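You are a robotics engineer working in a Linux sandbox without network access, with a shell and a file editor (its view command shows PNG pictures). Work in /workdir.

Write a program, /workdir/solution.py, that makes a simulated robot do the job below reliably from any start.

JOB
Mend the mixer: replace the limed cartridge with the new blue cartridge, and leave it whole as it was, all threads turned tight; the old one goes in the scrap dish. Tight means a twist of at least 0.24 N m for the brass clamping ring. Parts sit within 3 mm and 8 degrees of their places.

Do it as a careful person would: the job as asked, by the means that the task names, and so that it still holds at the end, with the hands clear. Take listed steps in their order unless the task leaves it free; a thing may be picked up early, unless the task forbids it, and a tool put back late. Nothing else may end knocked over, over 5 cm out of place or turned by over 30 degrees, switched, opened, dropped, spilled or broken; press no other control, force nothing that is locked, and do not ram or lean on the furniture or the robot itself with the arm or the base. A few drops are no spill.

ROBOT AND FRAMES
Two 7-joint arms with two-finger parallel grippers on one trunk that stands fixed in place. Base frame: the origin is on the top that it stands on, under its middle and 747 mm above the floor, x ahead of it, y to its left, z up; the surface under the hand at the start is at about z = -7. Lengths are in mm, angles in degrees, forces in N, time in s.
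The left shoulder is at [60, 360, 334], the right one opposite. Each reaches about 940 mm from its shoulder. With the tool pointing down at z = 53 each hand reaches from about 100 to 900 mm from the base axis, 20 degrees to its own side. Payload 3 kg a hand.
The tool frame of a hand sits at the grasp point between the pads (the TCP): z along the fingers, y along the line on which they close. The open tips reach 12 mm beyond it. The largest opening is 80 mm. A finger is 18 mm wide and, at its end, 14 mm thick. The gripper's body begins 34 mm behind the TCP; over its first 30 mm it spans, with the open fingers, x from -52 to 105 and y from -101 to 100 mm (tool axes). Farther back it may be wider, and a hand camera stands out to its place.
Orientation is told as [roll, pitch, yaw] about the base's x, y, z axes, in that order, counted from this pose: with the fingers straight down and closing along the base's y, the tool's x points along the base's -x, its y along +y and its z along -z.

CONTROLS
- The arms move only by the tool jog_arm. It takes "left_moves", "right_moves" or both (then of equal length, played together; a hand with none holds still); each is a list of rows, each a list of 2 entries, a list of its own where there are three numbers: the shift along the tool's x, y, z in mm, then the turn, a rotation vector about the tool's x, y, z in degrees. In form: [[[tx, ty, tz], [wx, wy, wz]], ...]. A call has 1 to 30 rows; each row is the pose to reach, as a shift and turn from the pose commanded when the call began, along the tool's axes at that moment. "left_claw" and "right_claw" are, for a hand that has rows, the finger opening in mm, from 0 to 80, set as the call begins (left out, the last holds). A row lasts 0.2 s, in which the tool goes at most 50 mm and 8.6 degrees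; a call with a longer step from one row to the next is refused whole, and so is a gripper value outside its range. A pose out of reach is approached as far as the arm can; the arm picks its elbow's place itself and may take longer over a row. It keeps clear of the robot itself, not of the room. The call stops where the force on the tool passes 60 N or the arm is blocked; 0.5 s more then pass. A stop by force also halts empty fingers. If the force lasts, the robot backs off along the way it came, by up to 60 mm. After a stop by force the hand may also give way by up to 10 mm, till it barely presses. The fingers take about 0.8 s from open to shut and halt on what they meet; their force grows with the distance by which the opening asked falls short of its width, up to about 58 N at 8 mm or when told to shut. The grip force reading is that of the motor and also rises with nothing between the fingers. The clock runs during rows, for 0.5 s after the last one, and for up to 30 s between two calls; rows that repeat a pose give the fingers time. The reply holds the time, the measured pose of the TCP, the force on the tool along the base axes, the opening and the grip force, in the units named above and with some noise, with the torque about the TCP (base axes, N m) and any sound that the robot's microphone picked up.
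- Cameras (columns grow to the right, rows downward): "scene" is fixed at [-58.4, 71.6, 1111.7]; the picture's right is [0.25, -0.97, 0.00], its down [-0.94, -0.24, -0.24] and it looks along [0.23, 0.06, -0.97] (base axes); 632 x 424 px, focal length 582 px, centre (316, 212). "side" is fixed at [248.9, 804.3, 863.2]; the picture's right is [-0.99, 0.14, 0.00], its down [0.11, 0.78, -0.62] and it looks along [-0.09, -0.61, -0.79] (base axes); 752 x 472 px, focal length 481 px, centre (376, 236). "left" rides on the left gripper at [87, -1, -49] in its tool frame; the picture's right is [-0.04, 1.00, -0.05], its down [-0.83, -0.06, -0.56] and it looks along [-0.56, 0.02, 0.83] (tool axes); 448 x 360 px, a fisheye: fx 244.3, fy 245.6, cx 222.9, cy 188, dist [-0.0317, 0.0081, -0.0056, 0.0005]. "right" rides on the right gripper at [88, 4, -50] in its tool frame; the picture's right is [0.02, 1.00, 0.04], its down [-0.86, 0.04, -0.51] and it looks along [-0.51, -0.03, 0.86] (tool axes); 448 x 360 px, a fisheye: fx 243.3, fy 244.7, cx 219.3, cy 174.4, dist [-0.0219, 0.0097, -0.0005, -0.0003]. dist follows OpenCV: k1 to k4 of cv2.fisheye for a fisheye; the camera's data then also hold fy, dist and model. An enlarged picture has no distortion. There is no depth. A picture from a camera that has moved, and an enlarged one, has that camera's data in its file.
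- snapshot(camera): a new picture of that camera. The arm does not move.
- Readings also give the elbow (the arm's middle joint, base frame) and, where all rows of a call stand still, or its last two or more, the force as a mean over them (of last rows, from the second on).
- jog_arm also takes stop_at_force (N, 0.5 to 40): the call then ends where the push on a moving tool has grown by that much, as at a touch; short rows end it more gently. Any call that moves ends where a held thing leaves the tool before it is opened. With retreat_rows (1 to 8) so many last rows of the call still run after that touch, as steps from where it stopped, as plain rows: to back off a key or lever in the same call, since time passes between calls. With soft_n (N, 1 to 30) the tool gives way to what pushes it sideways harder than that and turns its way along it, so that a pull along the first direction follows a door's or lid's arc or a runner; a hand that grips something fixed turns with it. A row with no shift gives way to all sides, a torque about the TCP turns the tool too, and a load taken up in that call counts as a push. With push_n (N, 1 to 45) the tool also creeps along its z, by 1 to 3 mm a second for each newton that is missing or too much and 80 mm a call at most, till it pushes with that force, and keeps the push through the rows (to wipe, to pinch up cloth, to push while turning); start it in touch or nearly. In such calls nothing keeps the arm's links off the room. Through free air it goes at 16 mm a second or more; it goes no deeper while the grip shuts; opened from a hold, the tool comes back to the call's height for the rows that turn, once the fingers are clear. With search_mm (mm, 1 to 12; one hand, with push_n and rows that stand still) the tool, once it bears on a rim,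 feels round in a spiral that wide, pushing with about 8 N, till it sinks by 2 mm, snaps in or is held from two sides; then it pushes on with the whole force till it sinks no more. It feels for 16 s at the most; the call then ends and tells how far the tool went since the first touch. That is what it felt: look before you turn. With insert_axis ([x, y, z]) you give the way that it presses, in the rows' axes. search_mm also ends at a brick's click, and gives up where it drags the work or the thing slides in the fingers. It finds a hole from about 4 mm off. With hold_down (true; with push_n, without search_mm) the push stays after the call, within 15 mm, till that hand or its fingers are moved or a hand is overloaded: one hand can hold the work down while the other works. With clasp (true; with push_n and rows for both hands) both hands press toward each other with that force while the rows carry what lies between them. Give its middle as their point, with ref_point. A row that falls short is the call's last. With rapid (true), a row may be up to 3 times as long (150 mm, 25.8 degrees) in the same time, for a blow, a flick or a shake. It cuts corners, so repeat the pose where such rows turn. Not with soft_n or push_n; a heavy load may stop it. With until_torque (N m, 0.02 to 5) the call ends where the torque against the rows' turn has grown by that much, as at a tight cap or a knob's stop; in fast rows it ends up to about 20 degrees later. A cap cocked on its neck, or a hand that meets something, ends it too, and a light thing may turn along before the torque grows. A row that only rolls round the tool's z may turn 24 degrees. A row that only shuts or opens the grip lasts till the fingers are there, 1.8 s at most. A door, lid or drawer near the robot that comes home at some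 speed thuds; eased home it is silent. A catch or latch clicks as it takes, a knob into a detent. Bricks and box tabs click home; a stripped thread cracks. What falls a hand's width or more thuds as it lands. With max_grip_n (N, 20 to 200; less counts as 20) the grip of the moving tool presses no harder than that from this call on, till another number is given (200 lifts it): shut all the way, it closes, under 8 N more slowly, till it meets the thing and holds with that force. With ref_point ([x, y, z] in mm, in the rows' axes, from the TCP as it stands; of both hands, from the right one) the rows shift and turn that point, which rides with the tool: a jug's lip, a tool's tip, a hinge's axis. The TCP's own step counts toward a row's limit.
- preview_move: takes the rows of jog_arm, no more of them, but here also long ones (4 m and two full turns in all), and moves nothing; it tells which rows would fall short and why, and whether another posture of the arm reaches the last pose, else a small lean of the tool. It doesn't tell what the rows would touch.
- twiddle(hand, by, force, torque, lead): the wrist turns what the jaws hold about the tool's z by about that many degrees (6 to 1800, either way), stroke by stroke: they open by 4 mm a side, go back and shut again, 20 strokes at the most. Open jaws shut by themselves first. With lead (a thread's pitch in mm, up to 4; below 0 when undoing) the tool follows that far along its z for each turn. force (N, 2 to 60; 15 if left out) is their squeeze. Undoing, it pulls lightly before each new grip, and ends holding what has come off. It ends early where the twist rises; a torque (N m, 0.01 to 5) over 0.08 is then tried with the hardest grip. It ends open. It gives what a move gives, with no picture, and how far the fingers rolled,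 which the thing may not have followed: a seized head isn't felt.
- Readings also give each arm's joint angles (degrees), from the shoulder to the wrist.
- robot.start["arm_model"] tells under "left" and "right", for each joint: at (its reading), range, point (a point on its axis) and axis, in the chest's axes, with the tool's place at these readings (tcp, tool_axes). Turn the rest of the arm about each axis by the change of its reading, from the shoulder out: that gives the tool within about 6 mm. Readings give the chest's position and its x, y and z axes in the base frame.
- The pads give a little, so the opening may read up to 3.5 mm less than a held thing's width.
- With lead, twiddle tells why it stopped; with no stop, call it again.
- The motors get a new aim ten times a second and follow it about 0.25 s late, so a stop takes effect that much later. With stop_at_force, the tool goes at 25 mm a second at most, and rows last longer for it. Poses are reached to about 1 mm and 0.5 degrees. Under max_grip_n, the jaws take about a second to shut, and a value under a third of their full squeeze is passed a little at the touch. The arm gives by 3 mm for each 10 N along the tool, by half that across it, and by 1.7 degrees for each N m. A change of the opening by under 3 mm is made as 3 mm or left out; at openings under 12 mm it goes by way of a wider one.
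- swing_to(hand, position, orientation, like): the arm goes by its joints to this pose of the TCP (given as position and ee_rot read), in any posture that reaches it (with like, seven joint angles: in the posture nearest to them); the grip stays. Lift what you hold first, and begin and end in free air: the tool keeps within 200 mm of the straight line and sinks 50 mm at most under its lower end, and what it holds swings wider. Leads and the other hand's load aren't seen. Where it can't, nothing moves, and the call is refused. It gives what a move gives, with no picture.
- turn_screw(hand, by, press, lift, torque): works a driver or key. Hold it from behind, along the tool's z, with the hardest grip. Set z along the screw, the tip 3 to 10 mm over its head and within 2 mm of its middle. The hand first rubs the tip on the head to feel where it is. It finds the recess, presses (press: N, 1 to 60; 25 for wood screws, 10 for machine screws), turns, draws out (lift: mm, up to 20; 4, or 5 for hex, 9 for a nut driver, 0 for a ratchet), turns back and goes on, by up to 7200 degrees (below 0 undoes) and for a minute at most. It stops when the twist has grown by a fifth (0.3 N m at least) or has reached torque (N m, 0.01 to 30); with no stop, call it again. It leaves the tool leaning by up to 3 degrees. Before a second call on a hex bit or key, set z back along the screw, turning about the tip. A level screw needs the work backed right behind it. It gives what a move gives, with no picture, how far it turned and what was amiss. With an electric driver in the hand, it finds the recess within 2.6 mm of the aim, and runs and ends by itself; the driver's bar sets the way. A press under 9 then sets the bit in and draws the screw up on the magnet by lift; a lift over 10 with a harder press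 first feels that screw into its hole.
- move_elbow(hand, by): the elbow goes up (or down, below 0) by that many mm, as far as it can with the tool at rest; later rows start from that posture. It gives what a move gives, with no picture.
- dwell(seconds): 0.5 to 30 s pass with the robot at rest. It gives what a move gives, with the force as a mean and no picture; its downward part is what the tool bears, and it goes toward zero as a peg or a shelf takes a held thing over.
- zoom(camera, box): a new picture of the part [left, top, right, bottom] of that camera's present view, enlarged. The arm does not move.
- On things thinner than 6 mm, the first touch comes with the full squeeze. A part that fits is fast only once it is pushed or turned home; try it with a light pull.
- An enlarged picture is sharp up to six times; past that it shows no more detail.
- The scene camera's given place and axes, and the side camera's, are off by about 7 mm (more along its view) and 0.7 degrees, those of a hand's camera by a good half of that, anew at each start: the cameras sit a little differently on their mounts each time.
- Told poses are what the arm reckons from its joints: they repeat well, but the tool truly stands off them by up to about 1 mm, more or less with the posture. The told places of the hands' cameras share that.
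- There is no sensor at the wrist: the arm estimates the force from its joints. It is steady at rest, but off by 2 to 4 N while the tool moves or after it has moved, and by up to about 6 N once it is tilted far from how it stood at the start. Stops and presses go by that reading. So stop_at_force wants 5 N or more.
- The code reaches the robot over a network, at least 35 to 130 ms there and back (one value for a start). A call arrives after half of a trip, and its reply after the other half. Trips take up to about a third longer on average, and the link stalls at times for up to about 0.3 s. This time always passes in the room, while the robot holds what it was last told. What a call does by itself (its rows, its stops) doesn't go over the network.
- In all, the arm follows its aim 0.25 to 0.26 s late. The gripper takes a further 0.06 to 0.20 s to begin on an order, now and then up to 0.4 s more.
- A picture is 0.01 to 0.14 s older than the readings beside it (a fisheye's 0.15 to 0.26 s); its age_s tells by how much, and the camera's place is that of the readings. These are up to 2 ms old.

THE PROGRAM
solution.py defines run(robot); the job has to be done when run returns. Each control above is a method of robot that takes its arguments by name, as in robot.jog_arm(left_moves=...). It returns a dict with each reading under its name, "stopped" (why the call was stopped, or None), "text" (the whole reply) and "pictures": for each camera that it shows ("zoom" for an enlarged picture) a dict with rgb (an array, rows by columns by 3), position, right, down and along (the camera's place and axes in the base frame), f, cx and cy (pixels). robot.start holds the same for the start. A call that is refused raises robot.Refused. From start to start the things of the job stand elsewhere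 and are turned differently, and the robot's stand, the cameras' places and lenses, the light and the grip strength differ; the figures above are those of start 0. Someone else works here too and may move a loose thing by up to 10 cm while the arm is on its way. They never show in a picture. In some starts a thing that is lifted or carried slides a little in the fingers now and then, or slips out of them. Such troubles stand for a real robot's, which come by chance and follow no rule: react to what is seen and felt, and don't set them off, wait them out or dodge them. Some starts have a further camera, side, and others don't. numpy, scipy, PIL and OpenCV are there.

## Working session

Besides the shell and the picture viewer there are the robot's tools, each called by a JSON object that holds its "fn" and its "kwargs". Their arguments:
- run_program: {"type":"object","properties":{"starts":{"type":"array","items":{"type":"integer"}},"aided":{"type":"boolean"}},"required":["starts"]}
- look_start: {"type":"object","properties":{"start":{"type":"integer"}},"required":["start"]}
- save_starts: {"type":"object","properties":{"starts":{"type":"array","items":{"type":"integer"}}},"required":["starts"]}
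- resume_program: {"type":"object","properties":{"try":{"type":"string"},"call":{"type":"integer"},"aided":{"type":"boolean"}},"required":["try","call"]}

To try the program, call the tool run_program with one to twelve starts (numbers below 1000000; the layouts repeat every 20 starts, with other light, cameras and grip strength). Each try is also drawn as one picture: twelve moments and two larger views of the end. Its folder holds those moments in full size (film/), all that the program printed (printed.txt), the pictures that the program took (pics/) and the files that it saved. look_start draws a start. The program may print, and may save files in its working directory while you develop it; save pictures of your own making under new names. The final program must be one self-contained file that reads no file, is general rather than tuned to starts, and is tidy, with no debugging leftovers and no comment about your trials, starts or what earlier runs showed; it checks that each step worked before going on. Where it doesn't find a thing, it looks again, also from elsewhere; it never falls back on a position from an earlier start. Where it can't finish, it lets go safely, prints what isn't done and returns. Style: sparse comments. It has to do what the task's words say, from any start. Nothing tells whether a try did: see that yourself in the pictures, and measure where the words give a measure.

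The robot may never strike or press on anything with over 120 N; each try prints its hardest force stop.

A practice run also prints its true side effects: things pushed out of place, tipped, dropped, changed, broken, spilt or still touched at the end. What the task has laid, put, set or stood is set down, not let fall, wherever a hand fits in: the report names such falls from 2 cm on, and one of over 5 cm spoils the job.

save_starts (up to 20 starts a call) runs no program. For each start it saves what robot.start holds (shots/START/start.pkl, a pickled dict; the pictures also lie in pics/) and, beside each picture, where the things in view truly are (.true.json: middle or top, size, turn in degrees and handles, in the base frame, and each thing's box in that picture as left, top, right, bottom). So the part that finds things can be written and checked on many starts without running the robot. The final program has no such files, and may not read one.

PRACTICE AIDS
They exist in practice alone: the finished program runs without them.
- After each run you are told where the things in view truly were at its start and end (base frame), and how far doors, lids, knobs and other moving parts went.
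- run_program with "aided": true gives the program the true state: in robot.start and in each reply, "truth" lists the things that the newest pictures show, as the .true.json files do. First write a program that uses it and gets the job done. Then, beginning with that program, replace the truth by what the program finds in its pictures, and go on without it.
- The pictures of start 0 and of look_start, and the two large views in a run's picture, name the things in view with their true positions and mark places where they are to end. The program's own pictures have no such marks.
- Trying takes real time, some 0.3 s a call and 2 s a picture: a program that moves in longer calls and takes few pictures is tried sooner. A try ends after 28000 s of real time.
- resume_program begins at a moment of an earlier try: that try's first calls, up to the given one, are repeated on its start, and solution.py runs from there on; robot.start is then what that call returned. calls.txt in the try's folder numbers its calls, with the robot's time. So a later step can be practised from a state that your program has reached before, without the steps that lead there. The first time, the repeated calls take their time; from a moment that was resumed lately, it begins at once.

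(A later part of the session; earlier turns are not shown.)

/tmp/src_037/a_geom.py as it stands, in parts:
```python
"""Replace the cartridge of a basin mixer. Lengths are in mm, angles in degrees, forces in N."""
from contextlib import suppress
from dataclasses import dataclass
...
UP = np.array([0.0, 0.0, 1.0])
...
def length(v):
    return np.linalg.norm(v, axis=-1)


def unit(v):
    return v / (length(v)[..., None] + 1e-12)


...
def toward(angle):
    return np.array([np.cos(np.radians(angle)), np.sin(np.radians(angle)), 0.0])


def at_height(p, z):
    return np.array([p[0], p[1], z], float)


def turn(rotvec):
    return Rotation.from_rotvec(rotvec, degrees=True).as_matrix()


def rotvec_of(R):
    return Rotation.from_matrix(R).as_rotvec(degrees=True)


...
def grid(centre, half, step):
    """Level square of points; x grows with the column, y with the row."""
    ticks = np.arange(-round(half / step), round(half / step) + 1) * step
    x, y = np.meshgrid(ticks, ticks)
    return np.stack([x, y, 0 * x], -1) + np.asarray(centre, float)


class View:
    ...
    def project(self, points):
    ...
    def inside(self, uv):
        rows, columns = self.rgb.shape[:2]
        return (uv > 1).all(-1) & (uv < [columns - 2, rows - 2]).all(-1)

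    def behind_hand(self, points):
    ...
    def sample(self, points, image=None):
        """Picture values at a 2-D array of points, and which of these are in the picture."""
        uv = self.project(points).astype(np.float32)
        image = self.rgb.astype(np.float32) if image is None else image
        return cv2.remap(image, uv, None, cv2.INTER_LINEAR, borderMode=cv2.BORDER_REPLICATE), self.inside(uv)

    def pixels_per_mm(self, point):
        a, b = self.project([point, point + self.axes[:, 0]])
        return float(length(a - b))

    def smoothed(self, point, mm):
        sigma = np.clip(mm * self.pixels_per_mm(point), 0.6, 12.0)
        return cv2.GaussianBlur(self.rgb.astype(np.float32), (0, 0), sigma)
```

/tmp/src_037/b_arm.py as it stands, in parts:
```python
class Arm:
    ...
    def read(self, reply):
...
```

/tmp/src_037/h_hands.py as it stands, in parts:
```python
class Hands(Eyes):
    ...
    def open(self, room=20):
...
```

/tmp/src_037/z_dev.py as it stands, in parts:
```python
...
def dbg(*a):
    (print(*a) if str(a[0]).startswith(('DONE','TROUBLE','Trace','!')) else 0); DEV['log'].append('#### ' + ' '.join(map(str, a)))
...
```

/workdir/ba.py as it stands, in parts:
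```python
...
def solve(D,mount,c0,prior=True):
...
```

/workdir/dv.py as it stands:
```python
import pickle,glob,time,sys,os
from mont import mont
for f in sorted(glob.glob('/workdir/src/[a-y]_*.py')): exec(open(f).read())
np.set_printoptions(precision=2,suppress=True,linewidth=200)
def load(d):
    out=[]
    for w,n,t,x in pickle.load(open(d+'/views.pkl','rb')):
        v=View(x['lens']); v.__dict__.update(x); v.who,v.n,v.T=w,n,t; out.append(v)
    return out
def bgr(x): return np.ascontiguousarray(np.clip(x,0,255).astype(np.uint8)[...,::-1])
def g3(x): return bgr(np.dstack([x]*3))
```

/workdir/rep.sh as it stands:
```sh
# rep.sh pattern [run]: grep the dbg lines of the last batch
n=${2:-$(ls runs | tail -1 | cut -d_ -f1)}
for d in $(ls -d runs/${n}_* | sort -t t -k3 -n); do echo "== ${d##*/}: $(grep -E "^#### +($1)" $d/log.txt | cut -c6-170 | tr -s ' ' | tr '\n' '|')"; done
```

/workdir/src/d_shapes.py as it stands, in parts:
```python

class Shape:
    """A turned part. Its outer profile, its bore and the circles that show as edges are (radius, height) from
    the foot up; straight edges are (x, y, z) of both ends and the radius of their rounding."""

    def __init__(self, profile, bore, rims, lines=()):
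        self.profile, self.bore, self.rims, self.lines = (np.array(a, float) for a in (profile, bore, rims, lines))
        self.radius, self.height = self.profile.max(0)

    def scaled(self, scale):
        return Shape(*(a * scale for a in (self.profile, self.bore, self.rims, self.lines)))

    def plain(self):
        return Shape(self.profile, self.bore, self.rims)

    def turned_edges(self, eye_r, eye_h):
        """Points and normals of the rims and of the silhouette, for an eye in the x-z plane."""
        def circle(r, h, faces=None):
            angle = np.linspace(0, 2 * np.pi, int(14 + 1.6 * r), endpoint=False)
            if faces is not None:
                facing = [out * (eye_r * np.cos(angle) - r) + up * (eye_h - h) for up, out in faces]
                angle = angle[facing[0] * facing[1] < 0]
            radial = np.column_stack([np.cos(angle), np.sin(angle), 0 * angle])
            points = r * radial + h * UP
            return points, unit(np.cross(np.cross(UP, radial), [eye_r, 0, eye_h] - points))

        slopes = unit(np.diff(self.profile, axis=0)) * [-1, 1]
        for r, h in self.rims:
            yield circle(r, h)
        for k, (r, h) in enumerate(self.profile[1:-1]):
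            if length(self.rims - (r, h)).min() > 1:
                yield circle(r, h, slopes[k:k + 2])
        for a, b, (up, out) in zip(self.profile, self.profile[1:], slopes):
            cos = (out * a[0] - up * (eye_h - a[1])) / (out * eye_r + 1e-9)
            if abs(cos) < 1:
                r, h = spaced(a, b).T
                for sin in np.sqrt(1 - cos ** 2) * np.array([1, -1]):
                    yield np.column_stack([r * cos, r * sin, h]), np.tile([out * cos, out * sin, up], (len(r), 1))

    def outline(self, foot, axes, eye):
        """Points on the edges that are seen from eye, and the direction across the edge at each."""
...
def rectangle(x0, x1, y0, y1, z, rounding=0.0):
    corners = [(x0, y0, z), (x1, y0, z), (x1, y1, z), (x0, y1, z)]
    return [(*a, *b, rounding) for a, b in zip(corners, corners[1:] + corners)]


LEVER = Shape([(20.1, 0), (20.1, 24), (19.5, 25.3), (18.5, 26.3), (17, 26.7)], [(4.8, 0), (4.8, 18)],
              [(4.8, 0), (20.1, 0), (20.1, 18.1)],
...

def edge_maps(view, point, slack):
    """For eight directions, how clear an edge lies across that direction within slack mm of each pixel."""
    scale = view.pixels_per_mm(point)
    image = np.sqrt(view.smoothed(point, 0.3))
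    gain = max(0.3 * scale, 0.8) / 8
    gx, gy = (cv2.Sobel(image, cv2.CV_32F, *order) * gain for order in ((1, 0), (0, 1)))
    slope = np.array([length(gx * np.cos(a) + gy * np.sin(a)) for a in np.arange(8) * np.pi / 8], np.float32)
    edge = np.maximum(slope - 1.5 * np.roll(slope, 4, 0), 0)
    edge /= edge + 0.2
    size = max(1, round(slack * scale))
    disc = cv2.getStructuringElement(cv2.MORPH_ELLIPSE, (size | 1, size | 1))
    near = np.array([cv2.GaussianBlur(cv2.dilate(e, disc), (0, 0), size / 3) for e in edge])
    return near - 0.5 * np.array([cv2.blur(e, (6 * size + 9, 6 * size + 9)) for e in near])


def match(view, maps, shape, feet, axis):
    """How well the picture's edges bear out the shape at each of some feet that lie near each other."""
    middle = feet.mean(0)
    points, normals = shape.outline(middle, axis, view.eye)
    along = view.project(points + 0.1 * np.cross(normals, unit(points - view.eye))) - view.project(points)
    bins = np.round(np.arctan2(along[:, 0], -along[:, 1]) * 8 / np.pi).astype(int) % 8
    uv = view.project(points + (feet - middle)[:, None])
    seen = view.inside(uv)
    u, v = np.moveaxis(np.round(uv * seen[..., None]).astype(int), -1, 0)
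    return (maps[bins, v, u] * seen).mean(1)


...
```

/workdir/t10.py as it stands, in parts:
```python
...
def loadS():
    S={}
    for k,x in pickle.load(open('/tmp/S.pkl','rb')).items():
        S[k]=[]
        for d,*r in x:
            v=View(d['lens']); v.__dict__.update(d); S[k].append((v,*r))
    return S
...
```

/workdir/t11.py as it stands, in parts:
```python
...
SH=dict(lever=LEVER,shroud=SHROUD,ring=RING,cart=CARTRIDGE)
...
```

```bash
cd /workdir && python3 - <<'E'
s=open('src/d_shapes.py').read()
i=s.index('LEVER = Shape'); j=s.index('def edge_maps')
s=s[:i]+'''LEVER = Shape([(20.1, 0), (20.1, 23.6), (19.3, 25.3), (18.3, 26.3), (17, 26.6)], [(4.8, 0), (4.8, 18)],
              [(4.8, 0), (20.1, 0), (20.1, 18.6)],
              rectangle(22, 83.5, -5.4, 5.4, 24.1, 3)[:3]
              + rectangle(-4.2, 4.2, 1, 6.25, 26.8) + rectangle(-4.2, 4.2, -6.25, -1, 26.8))
SHROUD = Shape([(25.3, 0), (25.3, 12), (24.8, 16.3), (22.6, 20), (19, 23), (15, 24.2), (11.2, 24.5)],
               [(22.2, 0), (22.2, 20.4), (11.2, 20.5), (11.2, 24.5)], [(22.2, 0), (25.3, 0), (11.2, 20.5), (11.2, 24.5)])
RING = Shape([(21.4, 0), (21.4, 13.3)], [(17.8, 0), (17.8, 9.6), (9.8, 9.7), (9.8, 13.3)],
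             [(17.8, 0), (21.4, 0), (21.3, 13.3), (9.8, 9.7), (9.8, 13.3)])
CARTRIDGE = Shape([(12.9, 0), (12.9, 37.2), (9.1, 37.3), (9.1, 47), (4.6, 47.1), (4.6, 75.3), (3.7, 76.5)], [(0, 0)],
                  [(12.9, 1), (12.9, 6.2), (12.9, 37.2), (9.1, 47), (4.6, 47.2), (3.7, 76.5)])


'''+s[j:]
i=s.index('def match')
s=s[:i]+'''def match(view, maps, shape, feet, axes):
    """How well the picture's edges bear out the shape at each of some feet that lie near each other."""
    middle = feet.mean(0)
    points, normals = shape.outline(middle, axes, view.eye)
    along = view.project(points + 0.1 * np.cross(normals, unit(points - view.eye))) - view.project(points)
    bins = np.round(np.arctan2(along[:, 0], -along[:, 1]) * 8 / np.pi).astype(int) % 8
    uv = view.project(points + (feet - middle)[:, None])
    seen = view.inside(uv)
    u, v = np.moveaxis(np.round(uv * seen[..., None]).astype(int), -1, 0)
    return (maps[bins, v, u] * seen).mean(1)


def nearest_edges(view, image, points, normals, span):
    """For each point of an outline, how far along its normal the picture has an edge, and how clear that is."""
    ticks = np.linspace(-1.5 * span, 1.5 * span, 41)
    lines = points[:, None] + normals[:, None] * ticks[:, None]
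    gap = normals[:, None] * max(0.35, 1.2 / view.pixels_per_mm(points[0]))
    aside = 0.6 * np.cross(normals, unit(points - view.eye))[:, None]
    step = length(sum(sign * view.sample(lines + k * aside + sign * gap, image)[0] for k in (-1, 0, 1) for sign in (1, -1))) / 3
    peak = np.pad((step[:, 1:-1] > step[:, 2:]) & (step[:, 1:-1] >= step[:, :-2]), ((0, 0), (1, 1)))
    clear = peak * step ** 2 / (step ** 2 + 0.3 ** 2 + 0.15 * step.max(1, keepdims=True) ** 2)
    best = (clear * np.exp(-0.5 * (ticks / span) ** 2)).argmax(1)
    return ticks[best], clear[np.arange(len(best)), best]


def refine(views, shape, foot, axes, shifts, tilts, floor=-np.inf):
    """Pulls the outline onto the pictures' edges; shifts and tilts are the likely errors of the pose, as vectors."""
    shifts, tilts = np.reshape(shifts, (-1, 3)), np.radians(np.reshape(tilts, (-1, 3)))
    images = [np.sqrt(view.smoothed(foot, 0.2)) for view in views]
    x = np.zeros(len(shifts) + len(tilts))
    for span in np.geomspace(3.0, 1.0, 6):
        middle, found = foot + axes[:, 2] * shape.height / 2, []
        for view, image in zip(views, images):
            points, normals = shape.outline(foot, axes, view.eye)
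            seen = view.inside(view.project(points)) & ~view.behind_hand(points) & (points[:, 2] > floor)
            points, normals = points[seen], normals[seen]
            if len(points) >= 12:
                rates = np.hstack([normals @ shifts.T, np.cross(points - middle, normals) @ tilts.T])
                found.append((rates, *nearest_edges(view, image, points, normals, span)))
        if not found:
            return Fit(foot, axes, 0.0)
        jacobian, offset, weight = map(np.concatenate, zip(*found))
        change = np.zeros(len(x))
        for _ in range(4):
            trust = 6.0 * weight / (1 + ((offset - jacobian @ change) / (0.35 * span)) ** 2) ** 2
            change = np.linalg.solve(jacobian.T * trust @ jacobian + np.eye(len(x)), jacobian.T @ (trust * offset) - x)
        x += change
        axes = turn(np.degrees(change[len(shifts):] @ tilts)) @ axes
        foot = middle + change[:len(shifts)] @ shifts - axes[:, 2] * shape.height / 2
    return Fit(foot, axes, float(np.mean(weight * np.exp(-0.5 * ((offset - jacobian @ change) / 0.3) ** 2))))


def best_places(views, maps, shape, candidates, count):
    """The likeliest poses among candidates, each a set of feet with axes."""
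    poses = []
    for feet, axes in candidates:
        if len(feet):
            scores = sum(match(view, edges, shape, feet, axes) for view, edges in zip(views, maps))
            poses.append((scores.max(), feet[scores.argmax()], axes))
    return [pose[1:] for pose in sorted(poses, key=lambda pose: -pose[0])[:count]]


def find_shape(views, shape, place, level, floor):
    """The best fit of a shape near a place; standing on the table is tried first."""
    spins = [turn(angle * UP) for angle in range(0, 360, 6 if len(shape.lines) else 360)]
    maps = [edge_maps(view, place, 4) for view in views]
    standing = Fit(place, np.eye(3), 0.0)
    if place[2] < level + 70:
        feet = grid(at_height(place, level), 30, 3).reshape(-1, 3)
        (foot, axes), = best_places(views, maps, shape, [(feet, spin) for spin in spins], 1)
        standing = refine(views, shape, foot, axes, np.diag([5, 5, 0.5]), 5 * UP)
        flipped = refine(views, shape, standing.foot + shape.height * UP, axes * [1, -1, -1], np.diag([5, 5, 0.5]), 5 * UP)
        if standing.support > max(0.45, flipped.support):
            return standing
    middles = np.vstack([grid(at_height(place, z), 32, 4).reshape(-1, 3)
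                         for z in np.arange(max(level + 6, place[2] - 32), place[2] + 25, 4)])
    candidates, fits = [], []
    for tilt in range(0, 181, 18):
        for bearing in np.linspace(0, 360, 1 + int(23 * np.sin(np.radians(tilt))), endpoint=False):
            axes = turn(tilt * toward(bearing))
            feet = middles - axes[:, 2] * shape.height / 2
            gap = feet[:, 2] + shape.lowest(axes) - level
            candidates.append((feet[(gap > -3) & ((gap < 28) | (place[2] > level + 70))], axes))
    for foot, axes in best_places(views, maps, shape.plain(), candidates, 10):
        foot, axes, _ = refine(views, shape.plain(), foot, axes, 5 * np.eye(3), 10 * np.eye(3), floor)
        (foot, axes), = best_places(views, maps, shape, [(foot[None], axes @ spin) for spin in spins], 1)
        fits.append(refine(views, shape, foot, axes, 5 * np.eye(3), 10 * np.eye(3), floor))
    best = max(fits, key=lambda fit: fit.support)
    return best if best.support > standing.support + 0.06 else standing


def find_held(view, shape, foot, axes):
    """The fit of a part between the fingers, and how far its outline is from where it should be."""
    p, R = view.tool
    shifts, tilts = R.T * [[1.0], [0.5], [1.0]], R.T * [[0.3], [2.0], [2.0]]
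    slides = grid(np.zeros(3), 10, 2).reshape(-1, 3)[:, [0, 2, 1]] @ R.T
    tips = [turn(angle * R[:, 1]) for angle in range(-24, 25, 4)]
    guesses = best_places([view], [edge_maps(view, p, 2)], shape, [(p + tip @ (foot - p) + slides, tip @ axes) for tip in tips], 3)
    best = refine([view], shape, foot, axes, shifts, tilts)
    for guess in guesses:
        fit = refine([view], shape, *guess, shifts, tilts)
        if fit.support > best.support + 0.07:
            best = fit
    points, normals = shape.plain().outline(foot, axes, view.eye)
    moved = ((best.foot + (points - foot) @ axes @ best.axes.T - points) * normals).sum(1)
    slide = np.sqrt(np.mean(moved ** 2)) if best.support > 0.33 else 0.0
    dbg('  hold', round(shape.radius), (best.foot + best.axes @ axes.T @ (p - foot) - p) @ R, rotvec_of(best.axes @ axes.T) @ R, round(best.support, 2), round(slide, 1))
    return best, slide
'''
s=s.replace('''    def turned_edges(''','''    def lowest(self, axes):
        """Height of the lowest point over the foot."""
        return (self.profile @ [-length(axes[:2, 2]), axes[2, 2]]).min()

    def turned_edges(''')
s=s.replace('''
class Shape:''','''
Fit = namedtuple('Fit', 'foot axes support')


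class Shape:''',1)
open('src/d_shapes.py','w').write(s)
s=open('src/a_geom.py').read()
s=s.replace("from contextlib","import time\nfrom collections import namedtuple\nfrom contextlib")
open('src/a_geom.py','w').write(s)
E
cat > t13.py <<'E'
from t11 import *
import dv
S=loadS(); rng=np.random.default_rng(0)
for k in S:
    out=[];out2=[]
    for v,f,s,ax,tag in S[k]:
        if tag!='hand': continue
        p,R=v.tool
        def err(b): return np.r_[(b.foot-f)@R,rotvec_of(b.axes@ax.T)@R,b.support]
        b,sl=find_held(v,SH[k].scaled(s),f,ax); out.append(np.r_[err(b),sl])
        d=rng.normal(size=3)*[3,0,3]; a=rng.normal()*5; T=turn(a*R[:,1])
        b,sl=find_held(v,SH[k].scaled(s),p+T@(f-p)+R@d,T@ax); out2.append(np.r_[err(b),sl])
    for o in (out,out2):
        o=np.array(o); print(k,len(o),'mean',o.mean(0),'sd',o.std(0),'max',np.abs(o).max(0),'min',o[:,-2:].min(0))
    T=[x for x in S[k] if x[4]=='tab']; o=[]; t0=time.time()
    for i in range(0,len(T),3):
        v,f,s,ax,_=T[i]; sh=SH[k].scaled(s); b=find_shape([x[0] for x in T[i:i+3]],sh,f+sh.height/2*UP+rng.normal(size=3)*[6,6,0],f[2],-np.inf)
        o.append(np.r_[b.foot-f,rotvec_of(b.axes@ax.T),b.support])
    o=np.array(o); print('   table',o.mean(0),o.std(0),'sup',np.sort(o[:,-1]),round((time.time()-t0)/len(o),1))
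E
time python3 t13.py
```

```text
lever 20 mean [-0.24  0.09  0.08  0.   -0.15  0.42  0.58  0.48] sd [0.51 0.37 0.5  0.05 0.57 0.71 0.06 0.19] max [2.11 0.81 0.81 0.12 1.31 1.99 0.65 1.11] min [0.45 0.21]
lever 20 mean [-0.25  0.09  0.1  -0.   -0.09  0.51  0.57  1.95] sd [0.76 0.38 0.51 0.07 0.64 0.72 0.06 1.02] max [2.76 0.81 1.08 0.14 1.96 1.93 0.65 4.16] min [0.45 0.5 ]
   table [ 0.13 -0.   -0.12  0.    0.   -0.    0.48] [0.12 0.15 0.15 0.   0.   0.29 0.04] sup [0.41 0.42 0.42 0.45 0.46 0.47 0.48 0.49 0.5  0.51 0.51 0.52 0.52 0.54 0.54] 4.1
shroud 18 mean [ 0.28  0.07 -0.2  -0.01 -0.49 -0.01  0.61  0.38] sd [0.43 0.3  0.42 0.06 0.31 0.03 0.03 0.16] max [1.2  0.5  0.77 0.12 0.97 0.08 0.66 0.69] min [0.57 0.16]
shroud 18 mean [ 0.36  0.06 -0.24 -0.   -0.36 -0.02  0.6   2.24] sd [0.65 0.3  0.45 0.06 0.42 0.04 0.03 1.36] max [1.59 0.46 1.01 0.12 1.27 0.11 0.64 4.72] min [0.55 0.6 ]
   table [-0.02 -0.03 -0.11  0.    0.   98.67  0.49] [  0.06   0.07   0.13   0.     0.   141.42   0.05] sup [0.4  0.44 0.45 0.5  0.51 0.52 0.53 0.54 0.56] 2.5
ring 16 mean [-0.19 -0.07  0.03 -0.02  0.53  0.01  0.64  0.37] sd [0.46 0.28 0.29 0.03 0.29 0.02 0.02 0.18] max [1.16 0.48 0.56 0.08 1.1  0.05 0.68 0.75] min [0.59 0.11]
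ring 16 mean [-0.12 -0.08 -0.02 -0.02  0.62  0.01  0.63  2.98] sd [0.78 0.27 0.41 0.03 0.45 0.02 0.02 1.89] max [1.96 0.48 0.8  0.07 1.95 0.04 0.69 8.28] min [0.58 0.42]
   table [  0.02   0.    -0.11   0.     0.   -54.62   0.57] [ 0.02  0.03  0.05  0.    0.   88.96  0.05] sup [0.5  0.51 0.55 0.56 0.58 0.6  0.61 0.65] 0.4
cart 26 mean [-0.4  -0.04  0.57 -0.04  0.18 -0.06  0.65  0.41] sd [0.43 0.36 0.49 0.12 0.41 0.31 0.03 0.18] max [1.11 0.97 1.26 0.4  0.99 1.03 0.71 0.95] min [0.58 0.16]
cart 26 mean [-0.75 -0.02  1.31 -0.04  0.84 -0.08  0.64  1.98] sd [0.63 0.37 1.17 0.12 1.02 0.48 0.05 0.9 ] max [2.46 0.99 5.18 0.33 4.15 1.76 0.72 3.76] min [0.52 0.51]
   table [  0.05   0.06  -0.21   0.     0.   -11.09   0.55] [  0.25   0.4    0.58   0.     0.   136.74   0.06] sup [0.42 0.45 0.48 0.48 0.52 0.53 0.53 0.55 0.55 0.56 0.56 0.57 0.58 0.58 0.59 0.59 0.59 0.6  0.6  0.61 0.62 0.63] 1.2
real	2m27.193s
user	2m24.628s
sys	0m2.247s
```

```bash
cd /workdir && c(){ sed -E 's/<attempt//; s/jog_arm r //' | cut -c1-${1:-230}; }; grep -B12 "something is in the way" runs/037_start35/log.txt | c; echo; grep -B26 "cannot be brought to its place" runs/037_start36/log.txt | c 260 | awk 'NR<16 || NR>24'; echo; grep -B30 "camera cannot" runs/037_start40/log.txt | c 260 | awk 'NR<17'; echo; grep -B16 "does not come off" runs/037_start38/log.txt | c
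```

```text
204 plan<put_aside<fetch<fit_new preview_move right right hand would fall short: row 3, 4, 5, 6, 7, 8, 9, 10 (row 3: the arm would meet the other arm; short by 1.0 mm and 4.0 degrees; no clear posture r
205 plan<put_aside<fetch<fit_new preview_move right right hand would fall short: row 10, 11, 12 (row 10: joint 3, 7 at its end (1 is at the shoulder); short by 1.0 mm and 136.0 degrees; another posture 
206 plan<put_aside<fetch<fit_new preview_move right right hand would fall short: row 10, 11, 12 (row 10: joint 3, 7 at its end (1 is at the shoulder); short by 1.0 mm and 113.0 degrees; another posture 
207 plan<put_aside<fetch<fit_new preview_move right every row is in reach
208 <genexpr><plan<put_aside<fetch preview_move right right hand would fall short: row 10, 11, 12, 13, 14 (row 10: joint 2, 7 at its end (1 is at the shoulder); short by 8.0 mm and 90.0 degrees; another p
209 <genexpr><plan<put_aside<fetch preview_move right right hand would fall short: row 9, 10, 11, 12 (row 9: joint 7 at its end (1 is at the shoulder); short by 9.0 mm and 99.0 degrees; another posture of
210 <genexpr><plan<put_aside<fetch preview_move right every row is in reach
#### plan blue cartridge 165 [360.  -85.   -3.9] [-0.4 -0.2 -0.9]
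211 travel<take<pick_up<put_aside t262.1 {'right_claw': 30.8} p[247.1, 223.8, 115.5] [-0.2, -25.0, 68.0] F[-1.1, 1.1, 1.3] Tz-0.15 w30.6/0.0 q[-71, -32, 150, 123, 63, 9, -43]  
212 take<pick_up<put_aside<fetch zoom
####   still blue cartridge [-0.7 -1.3 -0.3] 0.44
213 take<pick_up<put_aside<fetch t264.6 {'stop_at_force': 12} p[247.7, 223.6, 84.5] [0.0, -24.5, 67.9] F[0.9, 0.6, 1.0] Tz-0.14 w30.6/0.1 q[-68, -39, 146, 120, 76, 12, -52] stopped in row 9 (right hand): the force on the tool chan
#### ! put in the blue cartridge: something is in the way of the blue cartridge

####   hold 13 [ 0.2 -0.  -0.7] -2.6 0.55 0.8
159 locate_dish<scrap_old snapshot
        T limed cartridge [114.0, -99.0, 165.0] y0.0 t0 z[127.0, 204.0]
#### dish [115.5 -99.   -3. ] [ 1.5 -1.5  0. ]
160 easiest<set_down<scrap_old preview_move right right hand would fall short: row 5, 6, 7, 8, 9 (row 5: the arm would meet the robot's body; short by 7.0 mm and 0.0 degrees; another posture of the ar
161 easiest<set_down<scrap_old preview_move right right hand would fall short: row 8, 9, 10 (row 8: the arm would meet the robot's body; short by 38.0 mm and 7.0 degrees; another posture of the arm re
162 easiest<set_down<scrap_old preview_move right right hand would fall short: row 8, 9, 10 (row 8: the arm would meet the robot's body; short by 13.0 mm and 2.0 degrees; another posture of the arm re
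163 easiest<set_down<scrap_old preview_move right right hand would fall short: row 11, 12, 13, 14, 15 (row 11: the arm would meet the robot's body; short by 27.0 mm and 0.0 degrees; another posture of
164 easiest<set_down<scrap_old preview_move right right hand would fall short: row 9, 10, 11, 12, 13 (row 9: the arm would meet the robot's body; short by 26.0 mm and 0.0 degrees; another posture of t
        T limed cartridge [114.0, -99.0, 165.0] y0.0 t0 z[126.0, 203.0]
165 easiest<set_down<scrap_old preview_move right right hand would fall short: row 7, 8, 9 (row 7: the arm would meet the robot's body; short by 12.0 mm and 2.0 degrees; another posture of the arm rea
166 easiest<set_down<scrap_old preview_move right right hand would fall short: row 10, 11 (row 10: the arm would meet the robot's body; short by 47.0 mm and 209.0 degrees; another posture of the arm r
167 easiest<set_down<scrap_old preview_move right right hand would fall short: row 7, 8, 9, 10, 11 (row 7: the arm would meet the robot's body; short by 19.0 mm and 0.0 degrees; another posture of the
168 easiest<set_down<scrap_old preview_move right right hand would fall short: row 3, 4, 5, 6, 7 (row 3: the arm would meet the robot's body; short by 7.0 mm and 0.0 degrees; another posture of the ar
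169 easiest<set_down<scrap_old preview_move right right hand would fall short: row 5, 6, 7, 8, 9 (row 5: the arm would meet the robot's body; short by 9.0 mm and 0.0 degrees; another posture of the ar
179 easiest<set_down<scrap_old preview_move right right hand would fall short: row 9, 10, 11 (row 9: joint 4, 7 at its end (1 is at the shoulder); short by 30.0 mm and 5.0 degrees; another posture of 
180 easiest<set_down<scrap_old preview_move right right hand would fall short: row 9, 10, 11, 12 (row 9: joint 4, 7 at its end (1 is at the shoulder); short by 2.0 mm and 7.0 degrees; another posture 
#### ! put the limed cartridge in the scrap dish: the limed cartridge cannot be brought to its place

181 look_round<locate<scrap_old preview_move right every row is in reach
182 travel<look_round<locate<scrap_old t229.9 {'right_claw': 80.0} p[158.6, -163.4, 172.7] [-0.1, 10.0, 79.8] F[0.2, 1.5, -1.5] Tz-0.09 w79.9/0.1 q[11, -88, 76, 174, 66, 94, -63]  
183 look_round<locate<scrap_old zoom
184 look_round<locate<scrap_old preview_move right right hand would fall short: row 6, 7, 8, 9, 10, 11, 12, 13 (row 6: joint 2, 4 at its end (1 is at the shoulder); short by 7.0 mm and 3.0 degrees; ano
185 look_round<locate<scrap_old preview_move right every row is in reach
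186 travel<look_round<locate<scrap_old t232.7 {'right_claw': 80.0} p[0.6, -122.0, 173.2] [0.2, 9.9, 69.8] F[-0.7, 1.7, -1.6] Tz0.12 w79.9/0.0 q[41, -80, 73, 170, 69, 92, -19]  
187 look_round<locate<scrap_old zoom
#### locate limed cartridge [  76.3 -139.7   -3. ] [0. 0. 1.] [ 0.5  0.1 -0. ] 0.48
188 locate_dish<scrap_old snapshot
#### dish [  75.3 -139.4   -7.2] [-0.5 -0.1  0. ]
189 look_round<locate<fetch<fit_new preview_move right right hand would fall short: row 3, 4, 5, 6, 7, 8, 9, 10, 11, 12, 13 (row 3: the arm would meet the robot's body; short by 10.0 mm and 1.0 degrees; an
190 look_round<locate<fetch<fit_new preview_move right right hand would fall short: row 4, 5, 6, 7, 8, 9, 10, 11, 12, 13, 14 (row 4: the arm would meet the robot's body; short by 28.0 mm and 4.0 degrees; a
191 look_round<locate<fetch<fit_new preview_move right right hand would fall short: row 4, 5, 6, 7, 8, 9, 10, 11, 12, 13, 14 (row 4: the arm would meet the robot's body; short by 20.0 mm and 4.0 degrees; a
192 look_round<locate<fetch<fit_new preview_move right right hand would fall short: row 3, 4, 5, 6, 7, 8, 9 (row 3: the arm would meet the robot's body; short by 23.0 mm and 7.0 degrees; another posture of
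193 look_round<locate<fetch<fit_new preview_move right right hand would fall short: row 2, 3, 4, 5, 6, 7, 8, 9, 10, 11, 12 (row 2: the arm would meet the robot's body; short by 9.0 mm and 1.0 degrees; anot
194 look_round<locate<fetch<fit_new preview_move right right hand would fall short: row 3, 4, 5, 6, 7, 8, 9, 10, 11, 12, 13 (row 3: the arm would meet the robot's body; short by 29.0 mm and 4.0 degrees; an

133 travel<take<pick_up<scrap_old t173.8 {'right_claw': 31.1} p[234.0, 76.9, 200.4] [0.2, 25.1, 10.2] F[0.6, 1.6, 0.1] Tz0.02 w31.0/0.0 q[-42, -35, 98, 127, 52, 80, 16]  
134 take<pick_up<scrap_old t176.8 {'stop_at_force': 12} p[233.9, 77.7, 148.9] [0.3, 25.2, 10.4] F[1.9, 0.3, 2.5] Tz0.05 w31.0/0.1 q[-48, -39, 106, 128, 57, 76, 13]  
135 take<pick_up<scrap_old t177.8  p[233.6, 77.7, 145.6] [0.3, 25.1, 10.4] F[1.8, 0.2, 2.3] Tz-0.02 w31.0/0.1 q[-48, -39, 107, 128, 57, 76, 13]  
136 take<pick_up<scrap_old t178.6  p[233.4, 77.8, 144.6] [0.3, 25.1, 10.4] F[1.7, 0.2, 2.1] Tz0.08 w31.0/0.0 q[-48, -39, 107, 128, 57, 76, 13]  
137 take<pick_up<scrap_old t179.4  p[234.9, 78.7, 144.4] [0.1, 24.7, 10.3] F[1.2, -0.1, 2.4] Tz0.09 w31.0/0.0 q[-48, -39, 107, 128, 57, 76, 13]  
138 take<pick_up<scrap_old t180.2  p[234.9, 78.6, 144.4] [0.1, 24.7, 10.3] F[1.3, -0.2, 2.7] Tz0.08 w31.0/0.1 q[-48, -39, 107, 128, 57, 76, 13]  
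139 take<pick_up<scrap_old t181.0  p[233.8, 78.5, 144.5] [-0.2, 25.3, 10.2] F[1.0, 0.1, 2.5] Tz-0.03 w31.0/0.1 q[-49, -39, 107, 127, 57, 77, 13]  
140 close<take<pick_up<scrap_old t182.4 {'max_grip_n': 70, 'right_claw': 0.0} p[233.8, 78.5, 144.5] [-0.2, 25.3, 10.2] F[1.0, 0.1, 2.3] Tz-0.02 w9.4/35.2 q[-49, -39, 107, 127, 57, 77, 13]  
141 work_loose<pick_up<scrap_old t183.2  p[233.7, 78.5, 144.5] [-0.2, 25.3, 10.2] F[4.1, 3.3, -10.4] Tz-0.03 w9.4/34.8 q[-49, -39, 107, 127, 57, 76, 13]  
142 work_loose<pick_up<scrap_old t184.0  p[233.4, 78.3, 144.6] [-0.2, 25.0, 10.2] F[5.0, 4.4, -16.6] Tz-0.01 w9.4/34.8 q[-48, -39, 107, 127, 57, 76, 13]  
143 work_loose<pick_up<scrap_old t186.0  p[233.3, 77.8, 144.6] [-0.2, 25.0, 10.2] F[5.5, 4.9, -16.6] Tz-0.05 w9.4/34.6 q[-48, -39, 107, 128, 57, 76, 13]  
144 work_loose<pick_up<scrap_old t188.0  p[233.2, 77.8, 144.8] [-0.2, 25.1, 10.2] F[3.4, 5.3, -16.0] Tz-0.16 w9.4/35.0 q[-48, -39, 107, 128, 57, 76, 13]  
145 work_loose<pick_up<scrap_old t190.1  p[233.2, 77.8, 145.5] [-0.1, 25.1, 10.2] F[4.4, 2.5, -15.9] Tz0.06 w9.4/35.0 q[-48, -39, 107, 128, 57, 76, 13]  
146 work_loose<pick_up<scrap_old t192.1  p[233.3, 77.4, 146.5] [-0.1, 25.1, 10.2] F[4.1, 1.6, -11.5] Tz-0.02 w9.4/34.5 q[-48, -40, 106, 128, 57, 77, 13]  
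147 work_loose<pick_up<scrap_old t194.1  p[233.1, 77.4, 147.4] [-0.1, 25.1, 10.2] F[4.3, 1.8, -12.1] Tz0.09 w9.4/34.4 q[-48, -40, 106, 128, 57, 77, 13]  
148 work_loose<pick_up<scrap_old t194.9  p[233.7, 78.5, 147.2] [-0.2, 25.6, 10.3] F[-1.2, -1.6, 11.5] Tz0.09 w9.4/35.1 q[-48, -40, 106, 127, 57, 78, 13]  
#### ! put the limed cartridge in the scrap dish: the limed cartridge does not come off
```

```bash
cd /workdir && grep -E "jog_arm r" runs/037_start40/log.txt | grep -E "^[0-9]+ (travel|park|overviews|measure|unscrew|regrip|fit_ring)" | sed -E 's/<[^ ]*//; s/jog_arm r t[0-9.]+//; s/\{.*\}//; s/F\[.*q\[/q[/' | awk '{k=$0; sub(/.*q\[/,"",k); split(k,a,","); if (a[3]-l3>6||l3-a[3]>6||a[7]-l7>40||l7-a[7]>40) {print; l3=a[3]; l7=a[7]}}' | cut -c1-120 | head -52; python3 - <<'E'
import pickle
s=pickle.load(open('/workdir/shots/0/start.pkl','rb'))
print(s['arm_model']['right'])
E
```

```text
2 park   p[400.0, -449.9, 480.4] [0.0, 0.0, 0.0] q[6, -39, -14, 132, -9, 86, -5]  
5 overviews   p[239.4, -120.5, 430.0] [0.1, 21.9, 20.0] q[26, -36, 16, 134, 16, 101, 17]  
9 overviews   p[300.2, 169.8, 420.5] [0.1, 22.0, 55.0] q[40, 23, 32, 76, -6, 106, 16]  
12 measure_mixer   p[198.1, 90.2, 285.3] [-0.2, 0.2, 133.0] q[36, -12, 36, 137, 9, 53, -67]  
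16 measure_mixer   p[234.8, 66.1, 239.1] [0.1, 15.1, 18.0] q[25, -3, 39, 134, 14, 60, 37]  
24 measure_mixer   p[186.7, 81.6, 234.5] [14.8, -0.1, 72.2] q[36, -8, 34, 142, 26, 48, -21]  
32 measure_mixer   p[188.4, 73.3, 210.8] [0.0, 14.9, -162.6] q[43, -9, 33, 150, -15, 31, -108]  
40 measure_mixer   p[199.3, 77.3, 212.7] [0.0, -0.2, 117.5] q[41, -6, 32, 144, 5, 41, -48]  
48 travel   p[198.9, 76.7, 210.9] [0.0, -0.1, 12.7] q[33, -6, 40, 144, 6, 41, 56]  
62 travel   p[305.7, -49.1, 39.5] [-0.1, -0.1, 12.7] q[31, 18, 15, 154, -26, 10, 58]  
71 travel   p[198.7, 77.2, 182.1] [0.1, 0.1, 12.4] q[20, -1, 52, 145, 2, 36, 58]  
80 travel   p[360.3, 40.0, 43.4] [-0.1, -0.3, -0.3] q[22, 28, 26, 134, -33, 23, 77]  
89 travel   p[197.8, 76.5, 182.3] [0.0, -0.1, 12.5] q[21, -2, 52, 145, 2, 36, 59]  
102 unscrew   p[198.6, 76.9, 127.5] [0.0, -0.1, -152.2] q[-9, 36, 76, 141, -55, 44, -97]  
106 regrip_ring   p[199.7, 77.2, 126.7] [0.0, 0.1, 27.1] q[20, 12, 50, 145, -18, 29, 58]  
109 unscrew   p[198.9, 77.1, 127.4] [0.0, 0.0, -152.2] q[-8, 36, 76, 141, -55, 44, -98]  
113 regrip_ring   p[199.8, 77.1, 126.3] [0.0, 0.1, 27.0] q[21, 12, 49, 145, -18, 29, 58]  
117 unscrew   p[198.9, 77.0, 127.9] [-0.1, 0.2, -152.1] q[-8, 35, 76, 142, -54, 43, -98]  
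121 regrip_ring   p[199.1, 77.3, 127.2] [0.1, 0.0, 27.0] q[21, 11, 49, 145, -18, 29, 58]  
124 unscrew   p[199.1, 77.0, 127.6] [0.0, 0.1, -152.6] q[-8, 35, 76, 141, -54, 43, -98]  
128 regrip_ring   p[199.4, 77.4, 127.0] [0.1, 0.0, 26.9] q[21, 11, 48, 145, -18, 29, 58]  
131 unscrew   p[198.8, 76.9, 127.6] [0.0, 0.2, -152.3] q[-8, 35, 76, 141, -55, 44, -97]  
135 regrip_ring   p[199.5, 76.7, 127.1] [0.2, 0.0, 27.1] q[20, 11, 50, 145, -18, 28, 58]  
138 unscrew   p[199.6, 76.9, 127.5] [0.0, 0.0, -152.6] q[-8, 35, 76, 141, -54, 43, -98]  
143 travel   p[405.1, -44.8, 37.1] [0.1, 0.2, 150.2] q[-17, 40, 52, 136, -65, 34, -64]  
151 travel   p[199.6, 76.1, 200.1] [0.3, 60.2, 12.9] q[5, 34, 55, 118, 17, 83, 45]  
164 travel   p[74.6, -138.7, 188.7] [0.0, 60.0, 29.7] q[-5, -18, 69, 156, 36, 94, 4]  
167 overviews   p[239.5, -120.3, 430.2] [-0.2, 22.0, 19.8] q[-4, -45, 36, 133, 25, 108, 2]  
170 travel   p[75.0, -138.9, 93.0] [0.1, 59.9, 0.1] q[-17, 16, 66, 167, 38, 55, 18]  
177 travel   p[138.0, -79.4, 172.4] [-0.2, 9.7, 139.9] q[26, -49, 67, 169, 47, 53, -94]  
182 travel   p[158.6, -163.4, 172.7] [-0.1, 10.0, 79.8] q[11, -88, 76, 174, 66, 94, -63]  
186 travel   p[0.6, -122.0, 173.2] [0.2, 9.9, 69.8] q[41, -80, 73, 170, 69, 92, -19]  
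218 travel   p[274.4, 173.7, 184.9] [-0.1, -0.1, -150.3] q[53, 16, 15, 121, -6, 43, -138]  
221 travel   p[196.8, 208.1, 168.6] [0.1, 10.0, 39.8] q[78, 22, -3, 112, 9, 54, 30]  
228 travel   p[254.2, 160.5, 111.1] [-0.1, -0.1, -134.8] q[56, 22, 13, 126, -9, 33, -150]  
244 travel   p[433.5, -40.1, 151.3] [0.0, 0.2, 179.9] q[36, 8, 4, 139, -1, 33, -138]  
247 travel   p[395.6, -71.2, 151.0] [-0.2, -0.1, 60.0] q[41, 1, 0, 148, 0, 30, -19]  
250 travel   p[423.4, 30.2, 134.8] [-0.2, 9.9, -20.1] q[50, 17, -5, 127, 16, 41, 53]  
255 travel   p[405.6, -44.6, 66.2] [0.0, 0.1, 150.1] q[34, 18, 8, 143, -7, 19, -102]  
262 travel   p[198.6, 77.0, 192.6] [0.0, 0.1, -152.8] q[45, -2, 27, 145, 2, 38, -136]  
270 fit_ring   p[199.1, 77.1, 133.9] [-0.6, 0.3, 27.9] q[58, 6, 14, 145, -4, 29, 47]  
272 regrip_ring   p[198.5, 77.8, 129.6] [-0.3, 0.3, -152.3] q[43, 8, 28, 146, -8, 27, -130]  
275 fit_ring   p[199.2, 76.9, 128.6] [0.2, 0.2, 26.9] q[58, 7, 14, 146, -3, 28, 47]  
277 regrip_ring   p[199.7, 77.0, 128.7] [0.1, 0.0, -152.3] q[43, 8, 28, 145, -8, 28, -130]  
280 fit_ring   p[199.0, 76.8, 128.1] [0.1, 0.3, 26.8] q[58, 7, 13, 146, -3, 28, 48]  
282 regrip_ring   p[199.3, 76.9, 127.6] [0.3, 0.1, -152.6] q[43, 8, 28, 145, -9, 28, -129]  
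285 fit_ring   p[199.2, 77.0, 126.8] [0.2, 0.1, 26.9] q[59, 7, 13, 146, -3, 27, 48]  
287 regrip_ring   p[199.2, 77.1, 126.9] [0.3, 0.1, -152.2] q[43, 8, 28, 145, -9, 28, -129]  
290 fit_ring   p[199.3, 77.0, 126.0] [0.3, 0.1, 26.9] q[59, 7, 13, 146, -3, 27, 47]  
292 regrip_ring   p[199.3, 76.6, 127.0] [0.3, 0.1, -152.6] q[43, 8, 28, 145, -9, 28, -129]  
295 fit_ring   p[199.6, 77.2, 125.7] [0.3, 0.2, 27.1] q[59, 8, 13, 146, -3, 27, 47]  
297 regrip_ring   p[199.5, 77.0, 126.3] [0.1, -0.1, -152.5] q[42, 8, 29, 145, -9, 28, -129]  
{'at': [31.11, -3.29, 5.98, 120.45, 0.37, 62.82, 36.91], 'range': [[-164.0, 164.0], [-99.0, 99.0], [-164.0, 164.0], [6.0, 174.0], [-164.0, 164.0], [-33.0, 179.0], [-209.0, 119.0]], 'point': [[60.0, -360.0, 0.0], [60.0, -360.0, 0.0], [44.5, -369.4, 315.5], [110.2, -319.7, 320.2], [413.1, -91.5, 218.2], [413.1, -91.5, 218.2], [483.5, -38.6, 111.2]], 'axis': [[0.0, 0.0, 1.0], [-0.5167, 0.8562, 0.0], [-0.0491, -0.0296, 0.9984], [-0.603, 0.7977, -0.006], [0.7113, 0.5342, -0.4569], [-0.6006, 0.7995, -0.0002], [0.0001, -0.0002, -1.0]], 'slides': [False, False, False, False, False, False, False], 'tcp': [483.5, -38.6, 11.2], 'tool_axes': [[-1.0, -0.0001, -0.0001], [-0.0001, 1.0, -0.0002], [0.0001, -0.0002, -1.0]]}
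```

```bash
cd /workdir && sh rep.sh 'in |loose|undone|on |tight' 037; for s in 34 35 36 37 38 39 40 41; do grep -E "^[0-9]+ (work_loose<pick_up<scrap|lower<fit_new)" runs/037_start$s/log.txt | sed -E 's/<.*jog_arm r t[0-9.]+//; s/\{.*\}//; s/\] \[[^]]*\] F/] F/; s/ Tz.*q\[[^]]*\]//' | cut -c1-75 | tail -4; done
```

```text
== 037_start34:  loose lever 6 1.2 pop| loose shroud 6 2.2 pop| undone 6| loose limed cartridge 6 2.2 | in 0.8 [0.5 0.1 2.2]| on ring 4.2 | tight 5 44 [0.17, 0.53, 0.35, 0.57] 67.4 | on shroud 1.8 | on lever 0.4 |
== 037_start35:  loose lever 7 3.2 pop| loose shroud 4 0 pop| undone 5| loose limed cartridge 4 0 | in 0.9 [ 1.1 1.3 -0.4]| on ring 3.8 | tight 5 91 [-0.2, 0.26, 1.58, 1.55] 44.9 | on shroud 0.1 snap| on lever 0.9 |
== 037_start36:  loose lever 6 0 pop| loose shroud 6 0 pop| undone 6| loose limed cartridge 6 0 | in 0.4 [-1.9 -2. 3. ]| on ring 5.2 | tight 6 11 [-0.14, -0.16, 0.14, 0.4] 35.7 | on shroud 2.0 | on lever 2.2 |
== 037_start37:  loose lever 4 0 pop| loose shroud 6 0 pop| undone 6| loose limed cartridge 6 0 | in 0.1 [0.8 1.1 3.7]| on ring 3.9 | tight 6 55 [-0.22, 0.26, 0.17, 0.55] 40.0 | on shroud 0.7 | on lever 16.0 |
== 037_start38:  loose lever 6 2.2 pop| loose shroud 4 0 pop| undone 4| loose limed cartridge 8 5 | in 0.6 [ 1.3 2. -0.4]| on ring 3.8 | tight 5 121 [0.02, -0.16, -0.09, 0.66] 33.4 | on shroud 0.4 | on lever -0.0 |
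== 037_start39:  loose lever 4 0 pop| loose shroud 4 0 pop| undone 6| loose limed cartridge 7 3.2 | in 0.4 [ 1.4 -1.7 1.4]| on ring 4.7 | tight 6 110 [0.05, 0.58, 0.39, 0.49] 35.4 | on shroud 0.9 | on lever 17.1 | on lever 17.0 | on lever 16.6 | on lever 0.1 |
== 037_start40:  loose lever 6 1.2 pop| loose shroud 4 0 pop| undone 6| loose limed cartridge 6 0 | in 0.1 [0.5 2. 0.1]| on ring 8.5 | tight 8 43 [-0.12, 0.31, 0.97, 0.91] 34.9 | on shroud 1.5 | on lever 1.8 |
== 037_start41:  loose lever 4 0 pop| loose shroud 4 0 pop| undone 6| loose limed cartridge 4 0 | in 1.4 [-1.2 -1.6 -0.8]| on ring 7.3 | tight 7 99 [0.0, 0.24, 0.18, 0.19] 35.9 | on shroud 14.0 | on shroud 1.9 |
164 work_loose  p[249.1, 158.9, 136.2] F[0.2, 0.8, -14.7]  
165 work_loose  p[249.2, 158.9, 137.1] F[-0.1, -0.4, -10.9]  
218 lower  p[248.8, 158.4, 139.1] F[0.6, 0.7, 6.1]  
219 lower  p[248.8, 158.6, 132.7] F[0.5, 0.1, 2.2] stopped in row 12 (right
148 work_loose  p[302.4, 142.5, 141.6] F[-2.7, 1.7, -3.7]  
281 lower  p[302.3, 141.8, 142.3] F[1.9, 1.1, 1.7]  
282 lower  p[302.4, 142.5, 136.5] F[1.1, 1.3, -0.4] stopped in row 11 (righ
152 work_loose  p[293.5, 3.0, 142.9] F[-1.4, -0.8, -6.3]  
153 work_loose  p[293.2, 3.6, 145.5] F[-1.0, -0.6, -7.4]  
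340 lower  p[294.0, 3.7, 148.1] F[-1.3, -2.2, 3.2]  
341 lower  p[294.0, 3.7, 141.8] F[-1.9, -2.0, 3.0] stopped in row 7 (right 
158 work_loose  p[249.9, 28.7, 137.3] F[1.8, -1.1, -4.6]  
159 work_loose  p[249.6, 28.5, 139.2] F[2.5, 0.6, -5.2]  
213 lower  p[250.3, 28.1, 139.1] F[0.6, 2.1, 3.1]  
214 lower  p[250.1, 28.1, 132.3] F[0.8, 1.1, 3.7] stopped in row 9 (right h
164 work_loose  p[233.5, 77.9, 149.7] F[-0.3, -2.3, -13.6]  
165 work_loose  p[233.4, 77.9, 150.8] F[-1.2, -3.0, -15.3]  
247 lower  p[234.3, 78.8, 150.8] F[1.1, 0.9, 11.3]  
248 lower  p[234.4, 79.0, 142.3] F[1.3, 2.0, -0.4] stopped in row 12 (right
156 work_loose  p[309.2, 46.8, 142.7] F[-0.4, -1.5, -12.5]  
157 work_loose  p[309.1, 46.7, 144.1] F[-1.2, -2.3, -12.0]  
239 lower  p[311.4, 48.4, 148.9] F[-0.1, 0.0, 4.9]  
240 lower  p[310.5, 48.5, 141.3] F[1.4, -1.7, 1.4] stopped in row 10 (right
159 work_loose  p[198.6, 76.8, 147.2] F[-1.8, -0.4, -8.5]  
160 work_loose  p[198.7, 76.8, 149.1] F[-3.1, 0.3, -8.5]  
239 lower  p[199.2, 77.1, 149.5] F[0.5, 0.8, 0.9]  
240 lower  p[199.2, 77.2, 142.6] F[0.5, 2.0, 0.1] stopped in row 12 (right 
157 work_loose  p[259.4, 151.4, 133.2] F[-0.8, 0.4, -5.7]  
241 lower  p[259.8, 151.5, 133.7] F[-1.2, -0.8, -0.4]  
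242 lower  p[260.1, 151.7, 128.5] F[-1.2, -1.6, -0.8] stopped in row 10 (ri
```

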